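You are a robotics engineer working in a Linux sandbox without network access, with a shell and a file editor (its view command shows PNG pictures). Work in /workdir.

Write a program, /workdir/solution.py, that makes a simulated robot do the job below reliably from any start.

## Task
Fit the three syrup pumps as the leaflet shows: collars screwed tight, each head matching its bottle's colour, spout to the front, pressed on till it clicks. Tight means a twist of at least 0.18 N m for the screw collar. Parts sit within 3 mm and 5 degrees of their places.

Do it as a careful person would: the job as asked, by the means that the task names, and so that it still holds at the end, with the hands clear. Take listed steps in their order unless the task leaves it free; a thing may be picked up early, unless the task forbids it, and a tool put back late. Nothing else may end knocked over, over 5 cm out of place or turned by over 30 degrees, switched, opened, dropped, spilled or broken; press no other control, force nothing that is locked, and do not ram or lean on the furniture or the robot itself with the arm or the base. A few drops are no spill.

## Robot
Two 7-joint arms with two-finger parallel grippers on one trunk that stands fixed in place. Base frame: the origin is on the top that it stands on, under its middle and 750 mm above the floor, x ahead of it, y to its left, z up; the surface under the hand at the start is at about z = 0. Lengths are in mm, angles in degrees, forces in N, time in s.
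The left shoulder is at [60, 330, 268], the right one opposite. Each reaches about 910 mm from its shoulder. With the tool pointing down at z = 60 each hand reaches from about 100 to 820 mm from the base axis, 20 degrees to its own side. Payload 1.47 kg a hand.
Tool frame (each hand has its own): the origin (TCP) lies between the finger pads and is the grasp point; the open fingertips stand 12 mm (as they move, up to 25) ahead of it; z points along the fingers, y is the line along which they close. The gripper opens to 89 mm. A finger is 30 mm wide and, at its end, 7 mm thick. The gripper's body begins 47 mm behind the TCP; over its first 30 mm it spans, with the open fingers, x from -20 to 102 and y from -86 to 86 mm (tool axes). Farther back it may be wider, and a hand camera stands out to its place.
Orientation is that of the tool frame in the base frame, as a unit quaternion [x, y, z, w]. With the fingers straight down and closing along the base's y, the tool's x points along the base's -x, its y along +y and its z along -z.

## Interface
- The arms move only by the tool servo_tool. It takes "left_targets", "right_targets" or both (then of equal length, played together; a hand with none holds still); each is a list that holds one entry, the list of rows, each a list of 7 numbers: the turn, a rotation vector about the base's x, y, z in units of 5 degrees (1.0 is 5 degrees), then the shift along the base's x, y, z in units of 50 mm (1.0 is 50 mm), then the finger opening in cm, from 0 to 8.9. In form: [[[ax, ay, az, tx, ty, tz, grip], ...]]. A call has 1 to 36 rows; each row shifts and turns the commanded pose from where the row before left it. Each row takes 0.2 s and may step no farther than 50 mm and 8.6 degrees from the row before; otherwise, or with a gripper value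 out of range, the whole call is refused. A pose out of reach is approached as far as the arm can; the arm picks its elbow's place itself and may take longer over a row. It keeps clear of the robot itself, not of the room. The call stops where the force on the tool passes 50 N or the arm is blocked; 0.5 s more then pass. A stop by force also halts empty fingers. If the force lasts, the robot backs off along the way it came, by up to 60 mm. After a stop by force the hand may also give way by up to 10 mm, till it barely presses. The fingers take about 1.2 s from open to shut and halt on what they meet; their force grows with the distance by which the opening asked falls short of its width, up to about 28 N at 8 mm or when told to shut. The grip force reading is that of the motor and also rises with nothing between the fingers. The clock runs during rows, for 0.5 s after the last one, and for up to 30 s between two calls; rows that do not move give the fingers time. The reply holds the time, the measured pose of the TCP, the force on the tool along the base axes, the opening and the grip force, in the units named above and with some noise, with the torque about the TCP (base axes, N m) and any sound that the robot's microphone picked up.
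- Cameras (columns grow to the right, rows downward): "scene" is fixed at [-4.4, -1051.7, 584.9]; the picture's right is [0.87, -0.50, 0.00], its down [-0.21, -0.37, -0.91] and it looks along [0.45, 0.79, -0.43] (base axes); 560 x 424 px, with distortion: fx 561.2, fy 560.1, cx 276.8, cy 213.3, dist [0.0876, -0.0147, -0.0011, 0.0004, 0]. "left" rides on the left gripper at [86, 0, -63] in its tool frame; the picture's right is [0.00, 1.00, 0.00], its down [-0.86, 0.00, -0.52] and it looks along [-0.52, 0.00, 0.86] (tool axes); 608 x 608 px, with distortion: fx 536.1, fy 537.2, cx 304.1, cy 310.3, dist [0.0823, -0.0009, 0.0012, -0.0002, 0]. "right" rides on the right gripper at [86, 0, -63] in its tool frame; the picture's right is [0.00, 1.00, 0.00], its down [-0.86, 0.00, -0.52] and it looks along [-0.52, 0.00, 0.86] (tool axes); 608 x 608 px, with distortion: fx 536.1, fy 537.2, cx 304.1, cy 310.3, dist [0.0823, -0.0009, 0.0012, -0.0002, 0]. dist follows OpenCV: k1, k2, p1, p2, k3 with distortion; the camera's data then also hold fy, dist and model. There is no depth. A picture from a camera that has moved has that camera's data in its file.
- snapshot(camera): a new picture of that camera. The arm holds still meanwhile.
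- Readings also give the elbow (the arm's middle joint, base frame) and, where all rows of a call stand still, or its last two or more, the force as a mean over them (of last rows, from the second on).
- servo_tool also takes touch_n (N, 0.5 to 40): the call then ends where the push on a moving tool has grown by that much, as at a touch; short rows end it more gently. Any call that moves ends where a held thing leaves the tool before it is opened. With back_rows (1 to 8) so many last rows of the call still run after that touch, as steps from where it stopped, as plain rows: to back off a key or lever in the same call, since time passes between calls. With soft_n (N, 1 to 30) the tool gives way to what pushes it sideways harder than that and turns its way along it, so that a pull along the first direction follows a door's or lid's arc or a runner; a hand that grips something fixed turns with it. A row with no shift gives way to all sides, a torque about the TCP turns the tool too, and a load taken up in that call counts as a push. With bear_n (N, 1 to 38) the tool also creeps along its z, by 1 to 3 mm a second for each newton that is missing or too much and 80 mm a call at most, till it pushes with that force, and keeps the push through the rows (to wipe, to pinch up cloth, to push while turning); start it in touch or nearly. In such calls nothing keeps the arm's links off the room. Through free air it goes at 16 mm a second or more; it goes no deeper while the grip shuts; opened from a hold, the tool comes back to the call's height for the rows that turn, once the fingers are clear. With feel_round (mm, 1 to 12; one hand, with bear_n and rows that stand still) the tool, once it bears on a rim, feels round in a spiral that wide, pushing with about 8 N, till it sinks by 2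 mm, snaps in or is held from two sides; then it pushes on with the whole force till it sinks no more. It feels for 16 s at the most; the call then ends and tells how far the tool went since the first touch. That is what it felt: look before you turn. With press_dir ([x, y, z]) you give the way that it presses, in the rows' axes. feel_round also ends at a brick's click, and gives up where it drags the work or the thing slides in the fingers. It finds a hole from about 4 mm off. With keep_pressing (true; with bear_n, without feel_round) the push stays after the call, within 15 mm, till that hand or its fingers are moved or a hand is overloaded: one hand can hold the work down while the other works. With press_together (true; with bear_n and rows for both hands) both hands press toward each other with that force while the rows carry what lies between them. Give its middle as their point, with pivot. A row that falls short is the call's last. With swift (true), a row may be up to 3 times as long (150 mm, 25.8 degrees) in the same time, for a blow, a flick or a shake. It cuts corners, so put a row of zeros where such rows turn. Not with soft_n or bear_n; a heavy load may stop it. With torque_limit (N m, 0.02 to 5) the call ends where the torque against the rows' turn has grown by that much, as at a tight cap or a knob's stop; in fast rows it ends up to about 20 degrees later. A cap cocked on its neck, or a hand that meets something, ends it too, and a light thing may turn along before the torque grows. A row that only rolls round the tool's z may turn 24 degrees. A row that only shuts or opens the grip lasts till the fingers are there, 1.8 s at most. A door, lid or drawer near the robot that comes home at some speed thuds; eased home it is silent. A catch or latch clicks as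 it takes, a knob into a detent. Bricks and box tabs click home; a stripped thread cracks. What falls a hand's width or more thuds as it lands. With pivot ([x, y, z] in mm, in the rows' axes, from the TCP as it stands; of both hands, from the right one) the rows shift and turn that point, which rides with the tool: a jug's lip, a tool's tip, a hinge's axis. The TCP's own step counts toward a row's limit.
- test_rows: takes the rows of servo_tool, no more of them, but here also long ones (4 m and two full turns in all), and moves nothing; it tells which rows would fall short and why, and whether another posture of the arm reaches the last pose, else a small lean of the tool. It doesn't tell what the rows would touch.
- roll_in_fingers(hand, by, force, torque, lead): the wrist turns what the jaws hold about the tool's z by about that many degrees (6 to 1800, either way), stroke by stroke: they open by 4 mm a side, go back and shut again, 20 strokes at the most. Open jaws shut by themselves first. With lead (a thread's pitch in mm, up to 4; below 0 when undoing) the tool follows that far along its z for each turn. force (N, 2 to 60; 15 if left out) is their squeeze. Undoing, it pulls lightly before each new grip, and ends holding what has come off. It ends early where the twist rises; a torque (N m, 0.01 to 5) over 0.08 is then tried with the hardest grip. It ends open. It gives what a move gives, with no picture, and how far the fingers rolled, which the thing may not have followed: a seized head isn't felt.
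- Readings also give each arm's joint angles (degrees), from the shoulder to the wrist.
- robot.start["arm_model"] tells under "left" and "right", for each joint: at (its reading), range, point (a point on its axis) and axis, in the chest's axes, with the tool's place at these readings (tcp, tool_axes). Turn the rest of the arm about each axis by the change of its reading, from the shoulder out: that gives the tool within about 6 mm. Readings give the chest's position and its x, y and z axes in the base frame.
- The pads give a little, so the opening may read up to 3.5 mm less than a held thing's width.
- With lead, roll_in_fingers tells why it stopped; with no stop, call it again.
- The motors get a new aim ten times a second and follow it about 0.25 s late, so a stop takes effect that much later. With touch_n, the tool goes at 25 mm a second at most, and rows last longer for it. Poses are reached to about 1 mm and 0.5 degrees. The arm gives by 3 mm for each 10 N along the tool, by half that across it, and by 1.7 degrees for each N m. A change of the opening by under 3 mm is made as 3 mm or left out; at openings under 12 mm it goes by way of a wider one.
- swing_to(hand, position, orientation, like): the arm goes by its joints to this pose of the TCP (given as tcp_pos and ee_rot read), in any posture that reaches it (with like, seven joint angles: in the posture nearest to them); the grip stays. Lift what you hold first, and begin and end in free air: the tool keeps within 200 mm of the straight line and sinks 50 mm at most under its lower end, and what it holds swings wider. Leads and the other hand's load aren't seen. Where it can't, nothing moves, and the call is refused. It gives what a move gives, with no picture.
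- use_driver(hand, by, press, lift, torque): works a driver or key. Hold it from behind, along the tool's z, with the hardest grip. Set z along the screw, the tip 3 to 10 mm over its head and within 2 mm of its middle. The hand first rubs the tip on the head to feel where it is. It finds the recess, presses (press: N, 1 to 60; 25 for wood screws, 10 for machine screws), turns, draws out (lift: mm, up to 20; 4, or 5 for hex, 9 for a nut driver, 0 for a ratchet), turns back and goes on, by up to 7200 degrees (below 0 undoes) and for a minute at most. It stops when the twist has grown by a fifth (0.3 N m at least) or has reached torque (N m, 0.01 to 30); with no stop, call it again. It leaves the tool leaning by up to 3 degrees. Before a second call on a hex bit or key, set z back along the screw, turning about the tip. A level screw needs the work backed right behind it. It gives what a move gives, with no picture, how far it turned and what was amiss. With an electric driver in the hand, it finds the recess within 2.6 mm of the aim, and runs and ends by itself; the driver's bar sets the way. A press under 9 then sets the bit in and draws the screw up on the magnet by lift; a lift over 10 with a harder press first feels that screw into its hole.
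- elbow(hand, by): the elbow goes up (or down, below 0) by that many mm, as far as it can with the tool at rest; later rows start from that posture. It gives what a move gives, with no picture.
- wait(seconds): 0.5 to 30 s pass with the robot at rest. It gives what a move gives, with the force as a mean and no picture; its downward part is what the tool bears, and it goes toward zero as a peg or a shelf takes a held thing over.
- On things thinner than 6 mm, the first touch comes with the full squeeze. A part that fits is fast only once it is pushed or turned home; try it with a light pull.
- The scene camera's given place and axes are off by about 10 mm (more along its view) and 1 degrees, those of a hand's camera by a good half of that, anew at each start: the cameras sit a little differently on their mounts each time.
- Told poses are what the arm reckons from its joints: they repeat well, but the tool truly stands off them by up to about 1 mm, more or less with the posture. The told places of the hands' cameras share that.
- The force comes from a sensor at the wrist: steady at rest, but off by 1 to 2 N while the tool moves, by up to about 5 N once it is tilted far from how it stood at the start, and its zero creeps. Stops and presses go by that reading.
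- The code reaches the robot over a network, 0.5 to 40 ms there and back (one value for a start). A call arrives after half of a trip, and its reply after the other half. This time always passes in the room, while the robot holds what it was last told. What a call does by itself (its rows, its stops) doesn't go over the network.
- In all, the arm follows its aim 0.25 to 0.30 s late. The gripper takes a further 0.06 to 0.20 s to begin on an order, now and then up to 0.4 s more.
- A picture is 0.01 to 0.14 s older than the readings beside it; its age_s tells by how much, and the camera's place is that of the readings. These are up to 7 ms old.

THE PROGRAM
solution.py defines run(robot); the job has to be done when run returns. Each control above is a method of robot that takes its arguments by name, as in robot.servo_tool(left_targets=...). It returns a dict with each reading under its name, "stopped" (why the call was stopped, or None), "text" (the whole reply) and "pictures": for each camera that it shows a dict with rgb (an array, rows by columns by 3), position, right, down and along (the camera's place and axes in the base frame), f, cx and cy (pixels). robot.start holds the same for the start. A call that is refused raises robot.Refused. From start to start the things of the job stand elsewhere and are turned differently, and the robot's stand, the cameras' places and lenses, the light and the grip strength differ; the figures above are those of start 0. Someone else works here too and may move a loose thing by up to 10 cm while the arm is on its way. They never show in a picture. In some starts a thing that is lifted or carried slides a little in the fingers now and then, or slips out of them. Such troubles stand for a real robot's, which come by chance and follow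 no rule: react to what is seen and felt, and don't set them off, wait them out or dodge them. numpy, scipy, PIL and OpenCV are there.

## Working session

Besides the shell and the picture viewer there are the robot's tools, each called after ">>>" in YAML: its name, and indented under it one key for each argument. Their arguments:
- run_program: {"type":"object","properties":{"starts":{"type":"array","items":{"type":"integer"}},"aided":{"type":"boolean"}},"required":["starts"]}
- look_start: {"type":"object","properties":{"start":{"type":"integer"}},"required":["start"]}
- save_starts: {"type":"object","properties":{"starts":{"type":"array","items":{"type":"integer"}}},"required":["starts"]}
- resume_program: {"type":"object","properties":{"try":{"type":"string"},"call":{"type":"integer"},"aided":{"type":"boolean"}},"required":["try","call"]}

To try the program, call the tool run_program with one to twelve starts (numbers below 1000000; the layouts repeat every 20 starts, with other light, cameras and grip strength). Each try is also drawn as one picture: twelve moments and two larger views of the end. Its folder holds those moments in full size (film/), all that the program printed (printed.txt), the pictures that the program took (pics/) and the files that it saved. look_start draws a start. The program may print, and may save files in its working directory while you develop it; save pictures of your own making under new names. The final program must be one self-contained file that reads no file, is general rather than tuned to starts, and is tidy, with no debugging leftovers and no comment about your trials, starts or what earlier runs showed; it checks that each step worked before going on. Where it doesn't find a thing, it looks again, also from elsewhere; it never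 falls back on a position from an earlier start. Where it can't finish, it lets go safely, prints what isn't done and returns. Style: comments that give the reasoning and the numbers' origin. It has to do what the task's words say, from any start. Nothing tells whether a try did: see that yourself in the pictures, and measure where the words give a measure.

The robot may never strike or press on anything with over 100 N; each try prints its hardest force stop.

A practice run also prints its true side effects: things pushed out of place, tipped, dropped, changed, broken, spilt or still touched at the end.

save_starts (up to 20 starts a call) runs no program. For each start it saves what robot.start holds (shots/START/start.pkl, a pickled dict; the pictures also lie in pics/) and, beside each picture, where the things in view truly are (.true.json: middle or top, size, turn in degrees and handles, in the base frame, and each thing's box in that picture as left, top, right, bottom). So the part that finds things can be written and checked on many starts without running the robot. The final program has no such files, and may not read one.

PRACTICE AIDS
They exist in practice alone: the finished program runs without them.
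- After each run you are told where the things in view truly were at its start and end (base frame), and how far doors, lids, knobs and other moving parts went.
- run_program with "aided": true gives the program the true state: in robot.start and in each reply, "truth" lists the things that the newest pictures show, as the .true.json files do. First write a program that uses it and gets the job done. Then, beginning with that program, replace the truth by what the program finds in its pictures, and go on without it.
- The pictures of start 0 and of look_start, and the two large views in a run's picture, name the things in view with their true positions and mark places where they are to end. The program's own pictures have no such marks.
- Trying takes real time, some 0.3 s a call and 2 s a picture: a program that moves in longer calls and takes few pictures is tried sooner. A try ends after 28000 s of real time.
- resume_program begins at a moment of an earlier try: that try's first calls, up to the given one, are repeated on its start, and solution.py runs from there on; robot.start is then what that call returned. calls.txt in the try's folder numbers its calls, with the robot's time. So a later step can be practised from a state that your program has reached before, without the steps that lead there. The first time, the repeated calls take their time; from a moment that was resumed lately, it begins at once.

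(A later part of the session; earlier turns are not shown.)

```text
[ 497.6|  773]   call 350 servo_tool heard thud stopped None [445.0, -0.6, 230.1] [1.1, 0.8, 0.8] w 33.3  
[ 517.0|  787]     pic 70 (call 359)
[ 517.0|  787]     locate[take] moved [ 0.32  0.7  -0.12] [-0.1   0.1  -1.38] support 0.75
[ 520.8|  791]     pic 71 (call 362)
[ 520.8|  791]     locate[take] moved [ 0.65  0.26 -1.61] [-0.22  0.27  0.15] support 0.84
[ 527.2|  799]     pic 72 (call 368)
[ 527.2|  799]     locate[check_hold] moved [ 0.49  0.18 -0.  ] [-0.09  0.14 -0.32] support 0.82
[ 527.2|  799] PICKED head 2 [ 397.62 -297.38   33.07] tilt 0.5 yaw -76.1 s 0.78 n 4 w 27.6 tool z [-0.01  0.   -1.  ] [   7.8  -12.2   -2.5  153.    -0.4   39.7 -118.4]
[ 529.6|  801] DROP head 2 phase 0 [ 397.4 -297.4  225. ]
[ 531.8|  804]   call 371 servo_tool heard thud stopped None [397.4, -297.5, 285.0] [0.6, -0.2, -0.3] w 33.3  
[ 538.3|  809]     pic 73 (call 376)
[ 541.8|  812]     pic 74 (call 379)
[ 545.0|  815]     pic 75 (call 382)
[ 547.4|  817]     pic 76 (call 385)
[ 551.5|  821]     pic 77 (call 388)
[ 555.7|  824]     pic 78 (call 391)
[ 559.9|  827]     pic 79 (call 394)
[ 564.1|  831]     pic 80 (call 397)
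[ 566.6|  833]     pic 81 (call 400)
[ 569.8|  836]     pic 82 (call 403)
[ 572.5|  838]     pic 83 (call 406)
[ 575.4|  841]     pic 84 (call 409)
[ 578.5|  843]     pic 85 (call 412)
[ 578.5|  843] TRUE syrup pump [511.0, -68.0, 101.0] [30.0, 30.0, 160.0] -92.0 2 [21.0, 182.0]
[ 578.5|  843] TRUE syrup pump [318.0, 181.0, 92.0] [30.0, 30.0, 160.0] -117.0 0 [12.0, 172.0]
[ 578.5|  843] TRUE syrup pump [439.0, -6.0, 103.0] [30.0, 30.0, 160.0] -88.0 2 [23.0, 184.0]
[ 578.5|  843] TRUE screw collar [440.0, -6.0, 147.0] [39.0, 39.0, 20.0] -102.0 2 [136.0, 157.0]
[ 578.5|  843] TRUE pump head [317.0, -102.0, 21.0] [28.0, 66.0, 26.0] -83.0 180 [8.0, 34.0]
[ 578.5|  843] TRUE screw collar [216.0, -48.0, 28.0] [39.0, 39.0, 20.0] -28.0 90 [1.0, 54.0]
[ 578.5|  843] TRUE pump head [462.0, -105.0, 13.0] [28.0, 66.0, 26.0] -138.0 0 [0.0, 26.0]
[ 578.5|  843] TRUE screw collar [512.0, -68.0, 145.0] [39.0, 39.0, 20.0] 118.0 2 [134.0, 155.0]
[ 578.5|  843] TRUE pump head [265.0, -346.0, 14.0] [28.0, 66.0, 26.0] 96.0 77 [-13.0, 41.0]
[ 578.5|  843] END

start 37: the program ran to its end; ended at 537 s after 369 calls; force stops 0; side effects: pump collar0 on the floor; picture: runs/016_start37/film.png
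truly, at the start (base frame, mm): syrup rack middle [429.0, -64.0, 74.0], turned 159.0 degrees; syrup pump middle [258.0, 123.0, 92.0], turned -90.0 degrees; syrup pump middle [328.0, 123.0, 92.0], turned -90.0 degrees; syrup pump middle [398.0, 123.0, 92.0], turned -90.0 degrees; screw collar middle [233.0, -27.0, 18.0], turned -90.0 degrees; pump head middle [308.0, -338.0, 21.0], turned -70.0 degrees; screw collar middle [237.0, -100.0, 18.0], turned 90.0 degrees; pump head middle [218.0, -321.0, 21.0], turned -125.0 degrees; screw collar middle [227.0, -214.0, 18.0], turned 3.0 degrees; pump head middle [408.0, -348.0, 21.0], turned -30.0 degrees; pump holder middle [328.0, 123.0, 36.0], turned -90.0 degrees; leaflet middle [584.0, -440.0, 133.0], turned -91.0 degrees; short blue board middle [308.0, -107.0, 4.0], turned -90.0 degrees
truly, at the end (base frame, mm): syrup rack middle [429.0, -64.0, 74.0], turned 159.0 degrees; syrup pump middle [258.0, 123.0, 92.0], turned -90.0 degrees; syrup pump middle [518.0, -100.0, 102.0], turned -99.0 degrees; syrup pump middle [430.0, -64.0, 103.0], turned -97.0 degrees; pump head middle [536.0, -168.0, 14.0], turned -109.0 degrees; screw collar middle [519.0, -99.0, 146.0], turned 18.0 degrees; pump head middle [361.0, -413.0, 14.0], turned 77.0 degrees; screw collar middle [248.0, -200.0, 28.0], turned 0.0 degrees; pump head middle [322.0, -206.0, 21.0], turned -176.0 degrees; leaflet middle [584.0, -440.0, 133.0], turned -91.0 degrees
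 locate[check_hold] moved [-0.11 -0.59  1.41] [-0.02 -2.06 -3.62] support 0.62
[ 447.3|  712] PICKED head 1 [ 233.21 -331.54   33.27] tilt 0.3 yaw 144.8 s 0.75 n 3 w 27.5 tool z [-0.23  0.34 -0.91] [ -18.7  -32.7   -0.7  168.1   15.    65.3 -152.7]
[ 449.7|  714] DROP head 1 phase 0 [ 237.2 -337.9  222.3]
[ 451.9|  716]   call 307 servo_tool heard thud stopped None [237.6, -338.0, 282.3] [-0.1, -0.2, 0.0] w 33.1  
[ 469.8|  729]     pic 64 (call 314)
[ 469.8|  729]     locate[take] moved [ 0.2   0.38 -0.16] [-0.19 -0.09 -0.53] support 0.76
[ 473.6|  732]     pic 65 (call 317)
[ 473.6|  732]     locate[take] moved [-0.24  0.18 -0.82] [-0.01 -0.56 -0.11] support 0.79
[ 479.9|  740]     pic 66 (call 323)
[ 479.9|  740]     locate[check_hold] moved [ 0.16 -0.25 -0.38] [ 0.04 -0.09 -0.33] support 0.72
[ 479.9|  740] PICKED head 2 [ 417.79 -331.89   33.31] tilt 0.7 yaw -120.7 s 0.76 n 4 w 27.5 tool z [-0.01 -0.01 -1.  ] [ -3.3  -8.9   3.2 149.6   0.1  39.6 140.4]
[ 483.9|  744] DROP head 2 phase 1 [ 405.4 -281.5  280.1]
[ 486.3|  747]   call 328 servo_tool heard thud stopped None [384.4, -194.3, 280.1] [-0.2, -0.1, 0.4] w 33.1  
[ 493.6|  752]     pic 67 (call 333)
[ 496.4|  755]     pic 68 (call 336)
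[ 500.4|  758]     pic 69 (call 339)
[ 502.9|  761]     pic 70 (call 342)
[ 507.1|  765]     pic 71 (call 345)
[ 511.2|  768]     pic 72 (call 348)
[ 515.4|  772]     pic 73 (call 351)
[ 519.5|  776]     pic 74 (call 354)
[ 522.0|  778]     pic 75 (call 357)
[ 525.2|  781]     pic 76 (call 360)
[ 529.4|  785]     pic 77 (call 363)
[ 532.3|  787]     pic 78 (call 366)
[ 536.8|  791]     pic 79 (call 369)
[ 536.8|  791] TRUE syrup pump [258.0, 123.0, 92.0] [30.0, 30.0, 160.0] -90.0 0 [12.0, 172.0]
[ 536.8|  791] TRUE syrup pump [518.0, -100.0, 102.0] [30.0, 30.0, 160.0] -99.0 1 [22.0, 182.0]
[ 536.8|  791] TRUE syrup pump [430.0, -64.0, 103.0] [30.0, 30.0, 160.0] -97.0 1 [23.0, 184.0]
[ 536.8|  791] TRUE screw collar [176.0, -663.0, -731.0] [39.0, 39.0, 20.0] -76.0 90 [-755.0, -707.0]
[ 536.8|  791] TRUE pump head [536.0, -168.0, 14.0] [28.0, 66.0, 26.0] -109.0 139 [-12.0, 41.0]
[ 536.8|  791] TRUE screw collar [519.0, -99.0, 146.0] [39.0, 39.0, 20.0] 18.0 1 [135.0, 156.0]
[ 536.8|  791] TRUE pump head [361.0, -413.0, 14.0] [28.0, 66.0, 26.0] 77.0 77 [-13.0, 41.0]
[ 536.8|  791] TRUE screw collar [248.0, -200.0, 28.0] [39.0, 39.0, 20.0] 0.0 90 [4.0, 52.0]
[ 536.8|  791] TRUE pump head [322.0, -206.0, 21.0] [28.0, 66.0, 26.0] -176.0 180 [8.0, 34.0]
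[ 536.8|  791] END

start 38: the program ran to its end; ended at 528 s after 381 calls; force stops 0; side effects: none; picture: runs/016_start38/film.png
truly, at the start (base frame, mm): syrup rack middle [367.0, -204.0, 76.0], turned -91.0 degrees; syrup pump middle [256.0, 28.0, 92.0], turned -91.0 degrees; syrup pump middle [326.0, 27.0, 92.0], turned -91.0 degrees; syrup pump middle [396.0, 25.0, 92.0], turned -91.0 degrees; screw collar middle [228.0, -121.0, 18.0], turned -91.0 degrees; pump head middle [317.0, -443.0, 21.0], turned -138.0 degrees; screw collar middle [227.0, -201.0, 18.0], turned -91.0 degrees; pump head middle [208.0, -415.0, 21.0], turned -126.0 degrees; screw collar middle [223.0, -262.0, 18.0], turned 165.0 degrees; pump head middle [398.0, -446.0, 21.0], turned -31.0 degrees; leaflet middle [577.0, -503.0, 133.0], turned -91.0 degrees; pump holder middle [326.0, 27.0, 36.0], turned -91.0 degrees; short blue board middle [302.0, -203.0, 4.0], turned -91.0 degrees
truly, at the end (base frame, mm): syrup rack middle [367.0, -204.0, 76.0], turned -91.0 degrees; syrup pump middle [365.0, -299.0, 105.0], turned -125.0 degrees; syrup pump middle [364.0, -156.0, 103.0], turned -95.0 degrees; syrup pump middle [368.0, -109.0, 105.0], turned -82.0 degrees; screw collar middle [369.0, -109.0, 149.0], turned -46.0 degrees; pump head middle [322.0, -448.0, 21.0], turned -143.0 degrees; screw collar middle [147.0, -138.0, 16.0], turned 96.0 degrees; pump head middle [188.0, -260.0, 21.0], turned -117.0 degrees; screw collar middle [367.0, -204.0, 149.0], turned -117.0 degrees; pump head middle [403.0, -411.0, 17.0], turned 11.0 degrees; leaflet middle [577.0, -503.0, 133.0], turned -91.0 degrees; short blue board middle [302.0, -203.0, 4.0], turned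 -91.0 degrees
 170.6   4.   59.1  17.8]
[ 446.4|  704]     pic 66 (call 319)
[ 446.4|  705]     locate[check_hold] moved [-0.2   0.04  0.13] [-0.02 -0.08 -0.18] support 0.77
[ 446.4|  705]     locate[track_rack] moved [ 0.44  0.41 -0.09] [ 0.01  0.39 -0.42] support 0.39
[ 446.4|  705] trouble the rack is not where it was
[ 449.3|  709]   call 320 servo_tool heard thud stopped None [370.8, -204.5, 281.7] [0.1, 0.0, 0.2] w 88.4  
[ 461.8|  718]     pic 67 (call 326)
[ 461.8|  718]     locate[take] moved [-0.93 -1.06  0.18] [ 0.14 -0.26  1.55] support 0.78
[ 465.6|  722]     pic 68 (call 329)
[ 465.6|  722]     locate[take] moved [ 0.11 -0.21 -0.12] [ 0.34 -0.    0.32] support 0.79
[ 471.8|  729]     pic 69 (call 335)
[ 471.8|  729]     locate[check_hold] moved [-0.51 -0.24  0.36] [-0.01  0.23  0.08] support 0.77
[ 471.8|  729] PICKED head 2 [ 407.93 -429.38   33.7 ] tilt 0.5 yaw -120.3 s 0.81 n 2 w 27.5 tool z [ 0.   -0.01 -1.  ] [-15.9  -8.6   0.3 149.4  -0.6  39.   85. ]
[ 475.7|  733] DROP head 2 phase 1 [ 393.4 -383.1  280.3]
[ 478.0|  735]   call 340 servo_tool heard thud stopped None [366.4, -297.2, 280.2] [0.0, 0.1, 0.2] w 33.2  
[ 484.2|  740]     pic 70 (call 345)
[ 486.8|  742]     pic 71 (call 348)
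[ 490.9|  746]     pic 72 (call 351)
[ 493.2|  748]     pic 73 (call 354)
[ 497.3|  752]     pic 74 (call 357)
[ 501.4|  755]     pic 75 (call 360)
[ 505.5|  759]     pic 76 (call 363)
[ 509.7|  762]     pic 77 (call 366)
[ 512.3|  765]     pic 78 (call 369)
[ 515.4|  768]     pic 79 (call 372)
[ 519.7|  771]     pic 80 (call 375)
[ 524.0|  775]     pic 81 (call 378)
[ 528.4|  779]     pic 82 (call 381)
[ 528.4|  779] TRUE syrup pump [365.0, -299.0, 105.0] [30.0, 30.0, 160.0] -125.0 0 [25.0, 185.0]
[ 528.4|  779] TRUE syrup pump [364.0, -156.0, 103.0] [30.0, 30.0, 160.0] -95.0 24 [24.0, 183.0]
[ 528.4|  779] TRUE syrup pump [368.0, -109.0, 105.0] [30.0, 30.0, 160.0] -82.0 0 [25.0, 185.0]
[ 528.4|  779] TRUE screw collar [369.0, -109.0, 149.0] [39.0, 39.0, 20.0] -46.0 0 [139.0, 158.0]
[ 528.4|  779] TRUE pump head [322.0, -448.0, 21.0] [28.0, 66.0, 26.0] -143.0 0 [8.0, 34.0]
[ 528.4|  779] TRUE screw collar [147.0, -138.0, 16.0] [39.0, 39.0, 20.0] 96.0 159 [-1.0, 33.0]
[ 528.4|  779] TRUE pump head [188.0, -260.0, 21.0] [28.0, 66.0, 26.0] -117.0 180 [8.0, 34.0]
[ 528.4|  779] TRUE screw collar [367.0, -204.0, 149.0] [39.0, 39.0, 20.0] -117.0 0 [139.0, 158.0]
[ 528.4|  779] TRUE pump head [403.0, -411.0, 17.0] [28.0, 66.0, 26.0] 11.0 80 [-5.0, 39.0]
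[ 528.4|  779] END

start 39: the program ran to its end; ended at 509 s after 357 calls; force stops 0; side effects: none; picture: runs/016_start39/film.png
truly, at the start (base frame, mm): syrup rack middle [463.0, -116.0, 74.0], turned -175.0 degrees; syrup pump middle [268.0, 74.0, 92.0], turned -90.0 degrees; syrup pump middle [338.0, 73.0, 92.0], turned -90.0 degrees; syrup pump middle [408.0, 73.0, 92.0], turned -90.0 degrees; screw collar middle [242.0, -76.0, 18.0], turned -90.0 degrees; pump head middle [316.0, -388.0, 21.0], turned -70.0 degrees; screw collar middle [250.0, -179.0, 18.0], turned -38.0 degrees; pump head middle [226.0, -370.0, 21.0], turned -125.0 degrees; screw collar middle [232.0, -288.0, 18.0], turned 180.0 degrees; pump head middle [416.0, -399.0, 21.0], turned -30.0 degrees; pump holder middle [338.0, 73.0, 36.0], turned -90.0 degrees; short blue board middle [317.0, -157.0, 4.0], turned -90.0 degrees; leaflet middle [585.0, -470.0, 133.0], turned -90.0 degrees
truly, at the end (base frame, mm): syrup rack middle [463.0, -116.0, 74.0], turned -175.0 degrees; syrup pump middle [369.0, -123.0, 105.0], turned -86.0 degrees; syrup pump middle [463.0, -116.0, 103.0], turned -98.0 degrees; syrup pump middle [558.0, -107.0, 101.0], turned -85.0 degrees; screw collar middle [245.0, -77.0, 18.0], turned -89.0 degrees; pump head middle [322.0, -386.0, 21.0], turned -69.0 degrees; screw collar middle [254.0, -184.0, 18.0], turned -42.0 degrees; pump head middle [270.0, -328.0, 21.0], turned -136.0 degrees; screw collar middle [202.0, -289.0, 18.0], turned -176.0 degrees; pump head middle [520.0, -166.0, 13.0], turned 112.0 degrees; leaflet middle [585.0, -470.0, 133.0], turned -90.0 degrees; short blue board middle [317.0, -157.0, 4.0], turned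 -90.0 degrees
.81 n 2 w 27.6 tool z [-0.01 -0.01 -1.  ] [-12.3 -26.2   2.2 164.5   0.8  42.  128.6]
[ 404.6|  640] DROP head 0 phase 0 [ 333.9 -380.8  177.5]
[ 406.8|  642]   call 284 servo_tool heard thud stopped None [333.8, -381.3, 237.1] [-0.5, -0.2, -0.4] w 33.1  
[ 423.2|  658]     pic 61 (call 293)
[ 423.2|  658]     locate[take] moved [-0.01  0.26  0.  ] [ 0.02 -0.01  0.24] support 0.02
[ 423.2|  658] trouble the head is not where it was
[ 440.8|  674]     pic 62 (call 302)
[ 440.8|  674]     locate[take] moved [-0.53 -0.23  0.12] [-0.07 -0.26  0.12] support 0.77
[ 444.5|  678]     pic 63 (call 305)
[ 444.5|  678]     locate[take] moved [ 0.05 -0.18  0.39] [-0.46  0.92  0.27] support 0.65
[ 450.7|  685]     pic 64 (call 311)
[ 450.7|  686]     locate[check_hold] moved [0.27 0.52 0.11] [-0.01  0.29 -0.1 ] support 0.74
[ 450.7|  686] PICKED head 2 [ 425.55 -381.92   33.58] tilt 0.8 yaw -120.8 s 0.85 n 1 w 27.6 tool z [-0.    0.01 -1.  ] [-10.5  -6.8   2.1 147.4   1.4  39.7 131.5]
[ 455.0|  690] DROP head 2 phase 1 [ 402.2 -272.9  280. ]
[ 457.2|  692]   call 316 servo_tool heard thud stopped None [383.4, -185.1, 279.7] [0.3, -0.2, -0.5] w 33.1  
[ 464.6|  697]     pic 65 (call 321)
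[ 467.2|  699]     pic 66 (call 324)
[ 471.2|  702]     pic 67 (call 327)
[ 475.1|  705]     pic 68 (call 330)
[ 479.2|  709]     pic 69 (call 333)
[ 483.3|  712]     pic 70 (call 336)
[ 487.4|  716]     pic 71 (call 339)
[ 491.6|  719]     pic 72 (call 342)
[ 495.6|  722]     pic 73 (call 345)
[ 498.8|  725]     pic 74 (call 348)
[ 501.6|  727]     pic 75 (call 351)
[ 504.4|  730]     pic 76 (call 354)
[ 508.7|  733]     pic 77 (call 357)
[ 508.7|  733] TRUE syrup pump [369.0, -123.0, 105.0] [30.0, 30.0, 160.0] -86.0 1 [24.0, 185.0]
[ 508.7|  733] TRUE syrup pump [463.0, -116.0, 103.0] [30.0, 30.0, 160.0] -98.0 1 [23.0, 183.0]
[ 508.7|  733] TRUE syrup pump [558.0, -107.0, 101.0] [30.0, 30.0, 160.0] -85.0 1 [21.0, 182.0]
[ 508.7|  733] TRUE screw collar [245.0, -77.0, 18.0] [39.0, 39.0, 20.0] -89.0 0 [8.0, 28.0]
[ 508.7|  733] TRUE pump head [322.0, -386.0, 21.0] [28.0, 66.0, 26.0] -69.0 0 [8.0, 34.0]
[ 508.7|  733] TRUE screw collar [254.0, -184.0, 18.0] [39.0, 39.0, 20.0] -42.0 0 [8.0, 28.0]
[ 508.7|  733] TRUE pump head [270.0, -328.0, 21.0] [28.0, 66.0, 26.0] -136.0 0 [8.0, 34.0]
[ 508.7|  733] TRUE screw collar [202.0, -289.0, 18.0] [39.0, 39.0, 20.0] -176.0 0 [8.0, 28.0]
[ 508.7|  733] TRUE pump head [520.0, -166.0, 13.0] [28.0, 66.0, 26.0] 112.0 0 [0.0, 26.0]
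[ 508.7|  733] END
```

```bash
cd /workdir/dev; ls; wc -l src/*; cat make.sh; cat src/a_geometry.py src/b_shapes.py
```

```text
base.py
hooks.py
lay.py
leaf.png
m.png
m004.npy
m2.png
make.sh
mont.py
rights.png
rv.py
scenes0.png
scenes1.png
src
src_v1
src_v2
t1.py
t10.py
t11.py
t12.py
t2.py
t3.py
t4.py
t5.py
t6.py
t7.py
t8.py
t9.py
tv.py
vis.py
x_drop.py
   74 src/a_geometry.py
   73 src/b_shapes.py
  170 src/c_view.py
  166 src/d_hand.py
  282 src/e_station.py
  427 src/f_job.py
 1192 total
#!/bin/bash
# make.sh [extra.py]: practice build; make.sh final: the clean program
cd /workdir/dev
if [ "$1" = final ]; then cat src/[a-y]_*.py > ../solution.py; else cat src/[a-y]_*.py hooks.py $1 > ../solution.py; fi
python3 -m py_compile ../solution.py && rm -rf ../__pycache__ && wc -l ../solution.py
"""Fit three syrup pumps in the leaflet's order: pumps in, collars tight, heads clicked on.

Lengths are in mm, angles in degrees, forces in N. A pose is a 4 x 4 matrix, in the base
frame unless its name says otherwise. Things are found in the hand cameras' pictures by
fitting the edges of their known shapes, and every step is checked by feel and by sight.
"""
import functools
import itertools
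from dataclasses import dataclass

import cv2
import numpy as np
from numpy.linalg import inv, norm
from scipy.ndimage import gaussian_filter, map_coordinates, maximum_filter
from scipy.optimize import least_squares
from scipy.spatial.transform import Rotation


class Trouble(Exception):
    """A step did not work; the text says what was seen or felt."""


# ---------------------------------------------------------------- geometry

def unit(v):
    return v / np.maximum(norm(v, axis=-1, keepdims=True), 1e-9)


def wrap(angle):
    return (angle + 180) % 360 - 180


def pose(at=(0, 0, 0), turn=(0, 0, 0)):
    """The pose with this position and this rotation vector."""
    T = np.eye(4)
    T[:3, :3] = cv2.Rodrigues(np.radians(np.array(turn, float)))[0]
    T[:3, 3] = at
    return T


def up(height):
    return pose((0, 0, height))


def spin(angle):
    return pose(turn=(0, 0, angle))


def carry(T, points):
    return np.asarray(points, float) @ T[:3, :3].T + T[:3, 3]


def turn_of(T):
    return Rotation.from_matrix(T[:3, :3]).as_rotvec(degrees=True)


def tilt_of(T):
    return np.degrees(np.arccos(np.clip(T[2, 2], -1, 1)))


def bearing(v):
    return np.degrees(np.arctan2(v[1], v[0]))


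def circle(count):
    a = np.arange(count) * 2 * np.pi / count
    return np.c_[np.cos(a), np.sin(a), np.zeros(count)]


def downward(yaw, lean=0):
    """The tool pointing down; its camera faces the bearing `yaw` and its fingers lean that way."""
    return spin(yaw) @ pose(turn=(0, 180 - lean, 0))


# ---------------------------------------------------------------- the things' shapes

class Lathe:
    """A round body about the z axis of `frame`.

    `outline` gives (radius, height) from the bottom up. `rims` are the circles that show as edges
    even where they aren't on the silhouette: those that bound a flat top.
    """

    def __init__(self, outline, rims=(), bore=0, frame=np.eye(4)):
        self.outline, self.rims, self.bore, self.frame = np.array(outline, float), rims, bore, frame

    def hides(self, points):
        x, y, z = np.moveaxis(carry(inv(self.frame), points), -1, 0)
        radius = np.interp(z, self.outline[:, 1], self.outline[:, 0], left=0, right=0)
        return (np.hypot(x, y) < radius - 0.2) & (np.hypot(x, y) >= self.bore)

    def surface(self):
        """Points all over the body."""
        low, high = self.outline[[0, -1], 1]
        heights = np.r_[self.outline[:, 1], np.arange(low, high, 2)]
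        radii = np.r_[self.outline[:, 0], np.interp(np.arange(low, high, 2), *self.outline.T[::-1])]
        return carry(self.frame, np.vstack([r * circle(24) + (0, 0, h) for r, h in zip(radii, heights)]))

    def edges(self, eye):
        """Points about 1.5 mm apart on the rims and the silhouette, each with its edge's direction."""
        eye = carry(inv(self.frame), eye)
        points, ways = [], []

        def add_circle(radius, height, where=lambda ring: slice(None)):
            ring = circle(int(4 * radius) + 8)
            ring = ring[where(ring)]
            points.append(ring * radius + (0, 0, height))
            ways.append(np.cross((0, 0, 1), ring))

        for rim in self.rims:
            add_circle(*rim)
        # A corner of the outline is on the silhouette where just one of its two faces is in sight.
        faces = np.vstack([(1, 0), np.diff(self.outline, axis=0), (-1, 0)])
        for (r, h), below, above in zip(self.outline, faces, faces[1:]):
            add_circle(r, h, lambda ring: np.not_equal(*(dh * (ring @ eye - r) > dr * (eye[2] - h)
                                                         for dr, dh in (below, above))))
        for (r0, h0), (r1, h1) in zip(self.outline, self.outline[1:]):
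            if h1 - h0 < 3:
                continue
            # The line of sight grazes a cone this far round from the eye's side.
            graze = (r0 + (r1 - r0) * (eye[2] - h0) / (h1 - h0)) / max(norm(eye[:2]), 1e-6)
            for side in (-1, 1) if abs(graze) < 1 else ():
                a = np.arctan2(eye[1], eye[0]) + side * np.arccos(graze)
                low, high = (np.array([r * np.cos(a), r * np.sin(a), h]) for r, h in ((r0, h0), (r1, h1)))
                line = np.linspace(low, high, int((h1 - h0) / 1.5) + 2)[1:-1]
                points.append(line)
                ways.append(np.tile(unit(high - low), (len(line), 1)))
        return carry(self.frame, np.vstack(points)), np.vstack(ways) @ self.frame[:3, :3].T


def placed(shape, T):
    """A shape is a list of lathes; this is the same shape, moved."""
    return [Lathe(body.outline, body.rims, body.bore, T @ body.frame) for body in shape]


# The dimensions were measured in close pictures. The origins are the centres of the neck's rim, of
# the underside of the pump's flange, and of the collar's and the head's top; the spout runs along x.
NECK = [Lathe([(18.1, -17.8), (18.1, -15.8), (15.2, -15.8), (15.2, 0)], [(15.2, 0), (12.1, -1.3)], bore=13.3)]
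PUMP_TOP = [Lathe([(15, 0), (15, 2.5), (8, 2.5), (8, 16.3), (6.5, 18), (5, 18), (5, 41), (4, 42)],
                  [(15, 2.5), (4, 42)])]
PUMP_BODY = [Lathe([(4, -62), (4, -40), (11.4, -28), (11.4, 0)])]
DIP_TUBE = [Lathe([(4, -118), (4, -62)])]
COLLAR_BODY = [Lathe([(19.5, -20), (19.5, -0.9), (18.6, 0)], [(18.6, 0), (8.55, 0)])]
HEAD_BODY = [Lathe([(11, -26), (11, -14), (14, -8), (14, -1.5), (13.2, 0)], [(13.2, 0)])]
SPOUT = [Lathe([(3.9, 12), (3.2, 42)], frame=pose((0, 0, -4.5), (0, 90, 0)))]
```

```bash
cd /workdir/dev; cat src/c_view.py src/d_hand.py
```

```text
# ---------------------------------------------------------------- seeing

def edge_field(rgb):
    """Each pixel's edge as a complex number: near 1 in size on an edge, at twice its normal's angle.

    Doubling the angle drops the edge's polarity. Dividing by the strongest gradient nearby, and by
    the picture's own grain, makes faint and strong edges count alike in any light.
    """
    smooth = cv2.GaussianBlur(rgb, (0, 0), 0.8)
    gradient = cv2.Scharr(smooth, -1, 1, 0, scale=1 / 32) + 1j * cv2.Scharr(smooth, -1, 0, 1, scale=1 / 32)
    power = (abs(gradient) ** 2).sum(-1)
    grain = np.percentile(power[power > 0], 35) if power.any() else 1
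    return (gradient ** 2).sum(-1) / (cv2.dilate(power, np.ones((3, 3))) + 10 * grain + 1)


def sample(image, pixels):
    return map_coordinates(image, [pixels[..., 1], pixels[..., 0]], order=1)


def told_pose(picture):
    T = pose(picture['position'])
    T[:3, :3] = np.transpose([picture['right'], picture['down'], picture['along']])
    return pose(T[:3, 3], turn_of(T))


class View:
    """One picture of a hand's camera."""

    def __init__(self, picture, hand):
        self.rgb = picture['rgb'].astype(np.float32)
        self.field = edge_field(self.rgb)
        self.soft_field = gaussian_filter(self.field, 1.2)
        # The picture's axes have more digits than the tool's reading; the place is the reading's,
        # so that what is seen is in the same terms as what is commanded.
        self.tool = pose(hand.tool[:3, 3], turn_of(told_pose(picture) @ inv(hand.told_mount)))
        self.focal = np.array([picture['f'], picture['fy']])
        self.middle = np.array([picture['cx'], picture['cy']])
        self.lens = picture['dist']
        self.hand, self.opening = hand, hand.opening
        self.clear = np.pad(np.ones(np.subtract(self.field.shape, 8), np.uint8), 4)

    @property
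    def camera(self):
        return self.tool @ self.hand.mount

    def project(self, points):
        x, y, z = np.moveaxis(carry(inv(self.camera), points), -1, 0)
        x, y = (np.clip(a / np.maximum(z, 1e-3), -2, 2) for a in (x, y))
        k1, k2, p1, p2, k3 = self.lens
        rr = x * x + y * y
        k = 1 + rr * (k1 + rr * (k2 + rr * k3))
        bent = (x * k + 2 * p1 * x * y + p2 * (rr + 2 * x * x), y * k + 2 * p2 * x * y + p1 * (rr + 2 * y * y))
        return np.stack(bent, -1) * self.focal + self.middle

    def blot_out(self, shape, T):
        """From now on, ignore what this shape covers in the picture."""
        for body in shape:
            pixels = self.project(carry(T, body.surface())).round().astype(np.int32)
            cv2.fillConvexPoly(self.clear, cv2.convexHull(pixels), 0)

    def shows(self, points):
        """Which points lie in the picture's clear part and not behind a finger."""
        inside = sample(self.clear, self.project(points)) > 0
        eye = carry(inv(self.tool), self.camera[:3, 3])
        sight = carry(inv(self.tool), points) - eye + 1e-9
        for low, high in finger_boxes(self.opening):
            a, b = (low - eye) / sight, (high - eye) / sight
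            inside &= np.minimum(a, b).max(-1) > np.minimum(np.maximum(a, b).min(-1), 1)
        return inside

    def colour(self, points):
        """The median red, green and blue at these points."""
        pixels = self.project(points)
        return np.array([np.median(sample(self.rgb[..., c], pixels)) for c in range(3)])

    def edges(self, shape, T, cover=()):
        """The edge points that this view shows of `shape` at T (in its own frame), with their
        normals in the picture. `cover` is a further shape, in the same frame, that may hide them."""
        eye = carry(inv(T), self.camera[:3, 3])
        points, ways = (np.vstack(a) for a in zip(*(body.edges(eye) for body in shape)))
        sight = points[:, None] + unit(eye - points)[:, None] * np.arange(0.7, 70, 1.2)[:, None]
        seen = self.shows(carry(T, points))
        for body in [*shape, *cover]:
            seen &= ~body.hides(sight).any(-1)
        points, ways = points[seen], ways[seen]
        along = unit(self.project(carry(T, points + 0.1 * ways)) - self.project(carry(T, points)))
        return points, along[:, ::-1] * (1, -1)

    def match(self, shape, T, cover=()):
        """How well the picture's edges agree with those of the shape at T, without any fitting."""
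        points, normals = self.edges(shape, T, cover)
        return (sample(self.soft_field, self.project(carry(T, points))) @ (normals @ (1, -1j)) ** 2).real / (len(points) + 10)

    def nearest_edges(self, pixels, normals, reach):
        """How far along each normal an edge that runs the same way lies, and how clear it is (0 to 1)."""
        steps = np.arange(-reach - 0.5, reach + 0.6, 0.5)
        field = sample(self.field, pixels[:, None] + steps[:, None] * normals[:, None])
        match = (field * ((normals @ (1, -1j)) ** 2)[:, None]).real
        before, at, after = match[:, :-2], match[:, 1:-1], match[:, 2:]
        peaks = np.where((at >= before) & (at > after), at, 0).clip(0)
        best = np.arange(len(pixels)), (peaks * np.exp(-(steps[1:-1] / reach) ** 2)).argmax(-1)
        between = (after - before)[best] / np.maximum((2 * at - before - after)[best], 1e-6) / 4
        return steps[1:-1][best[1]] + between.clip(-0.25, 0.25), peaks[best]

    def rings(self, height, radii):
        """Where level, concentric circles lie at this height: centres, the clearest first."""
        (x0, x1), (y0, y1) = WORK_AREA
        grid = np.stack(np.meshgrid(np.arange(x0, x1), np.arange(y0, y1), [height]), -1)[:, :, 0].astype(float)
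        pixels = self.project(grid).astype(np.float32)
        field = edge_field(cv2.remap(self.rgb, pixels, None, cv2.INTER_LINEAR))
        offset = np.add.outer(1j * np.arange(-22, 23), np.arange(-22, 23))
        band = sum(np.exp(-((abs(offset) - r) / 0.8) ** 2) for r in radii)
        kernel = band * np.exp(2j * np.angle(offset)) / band.sum()
        score = cv2.filter2D(field.real, -1, kernel.real) + cv2.filter2D(field.imag, -1, kernel.imag)
        peaks = (score == maximum_filter(score, 15)) & (score > 0.15)
        return grid[peaks][np.argsort(-score[peaks])][:12]


def refine(shape, T, views, leeway, cover=(), step=np.zeros(6)):
    """Fit the shape's edges to the pictures' edges, starting from the pose T.

    `leeway` tells how far T may be off: three shifts and three turns in its own frame, 0 for not at all.
    Returns the pose, and the share of the shape's edges that the pictures bear out.
    """
    leeway = np.array(leeway, float)

    def moved(step):
        return T @ pose(*(step * leeway).reshape(2, 3))

    for reach in (4, 3, 2, 1.5, 1.5):
        now = moved(step)
        slopes, gaps, clarity = [], [], []
        for view in views:
            points, normals = view.edges(shape, now, cover)
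            pixels = view.project(carry(now, points))
            gap, clear = view.nearest_edges(pixels, normals, reach)
            slopes.append(np.array([((view.project(carry(moved(step + d), points)) - pixels) * normals).sum(-1)
                                    for d in np.eye(6) / 100]).T * 100)
            gaps.append(gap)
            clarity.append(clear)
        slopes, gaps, clarity = np.vstack(slopes), np.concatenate(gaps), np.concatenate(clarity)
        if len(gaps) < 20:
            return T, 0.0
        change = np.zeros(6)
        for _ in range(4):
            # Neighbouring points err alike, so each counts as if it were good to only 2 pixels.
            weight = clarity / (1 + (3 * (gaps - slopes @ change) / reach) ** 2) / 2 ** 2
            change = np.linalg.solve(slopes.T * weight @ slopes + np.eye(6), slopes.T * weight @ gaps - step)
        step = step + change
    return moved(step), float(np.mean((clarity > 0.2) & (abs(gaps - slopes @ change) < 1.1)))


def locate(shape, T, views, leeway, cover=()):
    """Like refine, for a pose that may be many pixels off: first narrow down random poses round T."""
    random, leeway = np.random.default_rng(0), np.array(leeway, float)
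    edges = [view.edges(shape, T, cover) for view in views]
    steps = np.zeros((1, 6))
    for spread, blur in ((1, 4), (0.35, 2.5), (0.15, 1.5), (0.06, 1)):
        steps = random.choice(steps, 1200) + random.normal(0, spread, (1200, 6))
        turns = Rotation.from_rotvec(steps[:, 3:] * leeway[3:], degrees=True).as_matrix()
        score = np.zeros(len(steps))
        for view, (points, normals) in zip(views, edges):
            moved = points[::2] @ turns.transpose(0, 2, 1) + (steps * leeway)[:, None, :3]
            field = sample(gaussian_filter(view.field, blur), view.project(carry(T, moved)))
            score += (field @ (normals[::2] @ (1, -1j)) ** 2).real
        steps = steps[np.argsort(-score)[:15]]
    fits = [refine(shape, T, views, leeway, cover, step) for step in (np.zeros(6), steps[0])]
    return max(fits, key=lambda fit: fit[1])


# ---------------------------------------------------------------- the hands

TOUCH = 5       # N; the force reading wanders by up to 2 N while the tool moves


def fingertip(opening):
    """How far the fingertips stand ahead of the TCP: they swing on 55 mm links, 12 mm ahead when open."""
    return np.sqrt(55 ** 2 - (opening / 2 - 9) ** 2) - 30


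def finger_boxes(opening):
    """Both fingers as (low, high) corners in the tool's frame: a thin end, a thick part and the links."""
    tip, inner = fingertip(opening), opening / 2
    return [np.sort([(-15, side * inner, -47), (15, side * (inner + thick), end)], axis=0)
            for side in (-1, 1) for thick, end in ((7, tip), (14, tip - 10), (30, tip - 42))]


@functools.cache
def hand_points(opening):
    """Points that fill the fingers, knuckles, gripper's body, camera and wrist, in the tool's frame."""
    fine = finger_boxes(opening) + [((-20, -86, -80), (20, 86, -42)), ((-38, -55, -100), (38, 55, -60)),
                                    ((-56, -30, -120), (70, 30, -78)), ((68, -25, -100), (106, 25, -52))]
    boxes = [(box, 12) for box in fine] + [(((-50, -50, -300), (50, 50, -120)), 30)]
    return np.vstack([list(itertools.product(*(np.linspace(a, b, int((b - a) / step) + 2) for a, b in zip(*box))))
                      for box, step in boxes])


class Hand:
    """One arm with its gripper and camera."""

    def __init__(self, robot, side):
        self.robot, self.side, self.reply = robot, side, robot.start
        self.model = robot.start['arm_model'][side]
        self.chest = np.array(robot.start['chest position'])
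        self.shoulder = self.chest + self.model['point'][0]
        self.told_mount = inv(self.tool) @ told_pose(robot.start['pictures'][side])
        self.mount = self.told_mount        # the camera's pose in the tool's frame
        self.calibrated = False
        self.aim = self.tool        # rows add to the commanded pose, which a load pulls off the measured one
        self.grip = min(self.opening, 89)
        self.heard = ''

    def read(self, name):
        return np.array(self.reply[f'{self.side}_{name}'], float)

    @property
    def tool(self):
        return pose(self.read('tcp_pos'), Rotation.from_quat(self.read('ee_rot')).as_rotvec(degrees=True))

    @property
    def opening(self):
        return float(self.read('gripper_width'))

    @property
    def force(self):
        return self.read('mean force' if f'{self.side}_mean force' in self.reply else 'contact_force')

    def act(self, control, aim, **arguments):
        """Call a control that moves the hand to `aim`. Returns why it was stopped, if it was; the
        commanded pose is then wherever the tool got to."""
        try:
            self.reply = control(**arguments)
        except self.robot.Refused as refusal:
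            raise Trouble(f'the {self.side} arm refused a move: {refusal}')
        stopped = self.reply['stopped'] or ''
        self.heard += str(self.reply.get('heard') or '')
        self.aim = self.tool if stopped or aim is None else aim
        if 'left the tool' in stopped:
            raise Trouble('the part slipped out of the fingers')
        return stopped

    def rows_to(self, T, rest=0):
        shift, turn = T[:3, 3] - self.aim[:3, 3], turn_of(T @ inv(self.aim))
        count = int(max(norm(shift) / 30, norm(turn) / 8)) + 1
        row = [*map(float, turn / 5 / count), *map(float, shift / 50 / count), self.grip / 10]
        return {f'{self.side}_targets': [[row] * count + [[0] * 6 + [self.grip / 10]] * rest]}

    def move(self, T, rest=0, **options):
        """Go straight to T, then stand for `rest` rows."""
        return self.act(self.robot.servo_tool, T, **self.rows_to(T, rest), **options)

    def go(self, T, careful=False):
        """Go straight to T through what should be free air; a careful move ends at a light touch."""
        if 'fall short' in self.robot.test_rows(**self.rows_to(T))['text']:
            raise Trouble(f'the {self.side} arm cannot reach {T[:3, 3].round()}')
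        stopped = self.move(T, rest=2, **({'touch_n': TOUCH} if careful else {}))
        if stopped or norm(self.tool[:3, 3] - T[:3, 3]) > 4:
            self.aim = self.tool
            raise Trouble(f'the {self.side} hand was held up at {self.tool[:3, 3].round()}')

    def settle(self, T):
        """Trim the last half millimetre to T. The joints stick a little, so full steps would hunt."""
        for _ in range(3):
            error = T[:3, 3] - self.tool[:3, 3]
            if not 0.3 < norm(error[:2]) < 3:
                break
            self.move(pose(0.6 * error) @ self.aim, rest=2)

        self.grip = opening
        self.move(self.aim)

    def snapshot(self):
        return View(self.robot.snapshot(camera=self.side)['pictures'][self.side], self)

    def forward(self, joints):
        """The tool's pose at these joint angles, with a point on each joint's axis and that axis."""
        T, points, axes = pose(self.chest), [], []
        for angle, zero, point, axis in zip(joints, *(self.model[k] for k in ('at', 'point', 'axis'))):
            points.append(carry(T, point))
            axes.append(T[:3, :3] @ axis)
            T = T @ pose(point, np.multiply(axis, angle - zero)) @ pose(np.negative(point))
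        tool = pose(self.model['tcp'])
        tool[:3, :3] = np.transpose(self.model['tool_axes'])
        return T @ tool, np.array(points), np.array(axes)

    def joints_near(self, joints, T):
        """The joint angles for the pose T that follow on from these, well inside all limits, or None.
        The third joint stays as it is, and the last only turns the tool about its own z."""
        joints, line = np.array(joints, float), ((0, 0, 0), (0, 0, -200))
        for _ in range(25):
            now, points, axes = self.forward(joints)
            error = (carry(T, line) - carry(now, line)).ravel()
            if norm(error) < 0.5:
                joints[6] += bearing((inv(now) @ T)[:3, 0])
                low, high = np.transpose(self.model['range'])
                margin = np.array([8, 5, 8, 6, 8, 8, 12])
                return joints if (joints > low + margin).all() and (joints < high - margin).all() else None
            slopes = np.radians(np.hstack([np.cross(axes, at - points) for at in carry(now, line)])).T
            slopes[:, 2] = 0
            step = np.linalg.solve(slopes.T @ slopes + 1e-3 * np.eye(7), slopes.T @ error)
            joints += step / max(1, abs(step).max() / 25)
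        return None

    def joints_for(self, T, *onward):
        """Joint angles for the pose T with the elbow straight up, from which the onward poses can be
        reached one after the other; or None."""
        outward = bearing(carry(T, (0, 0, -250)) - self.shoulder)
        for twist in (0, 70, -70):
            first = joints = self.joints_near((outward, -20, 0, 100, twist, 70, 0), T)
            for goal in onward:
                joints = None if joints is None else self.joints_near(joints, goal)
            if joints is not None and abs(first[4]) < 110:
                return first
        return None

    def swing(self, T):
        """Go by the joints to T. Both ends must be high above everything."""
        joints = self.joints_for(T)
        if joints is None:
            raise Trouble(f'the {self.side} arm has no posture for {T[:3, 3].round()}')
        stopped = self.act(self.robot.swing_to, T, hand=self.side, position=T[:3, 3].tolist(), like=joints.tolist(),
                           orientation=Rotation.from_matrix(T[:3, :3]).as_quat().tolist())
        if stopped:
            raise Trouble(f'the {self.side} arm was stopped in a swing: {stopped}')
        self.move(T, rest=1)

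    def roll(self, by):
        """Run a collar along its thread, which rises 3 mm a turn; on the way down, only till the
        twist begins to rise. Returns why it stopped, if it did."""
        limits = {'torque': 0.08, 'lead': 3} if by > 0 else {'torque': 0.5, 'lead': -3}
        stopped = self.act(self.robot.roll_in_fingers, None, hand=self.side, by=by, force=20, **limits)
        self.grip = self.opening
        return stopped
```

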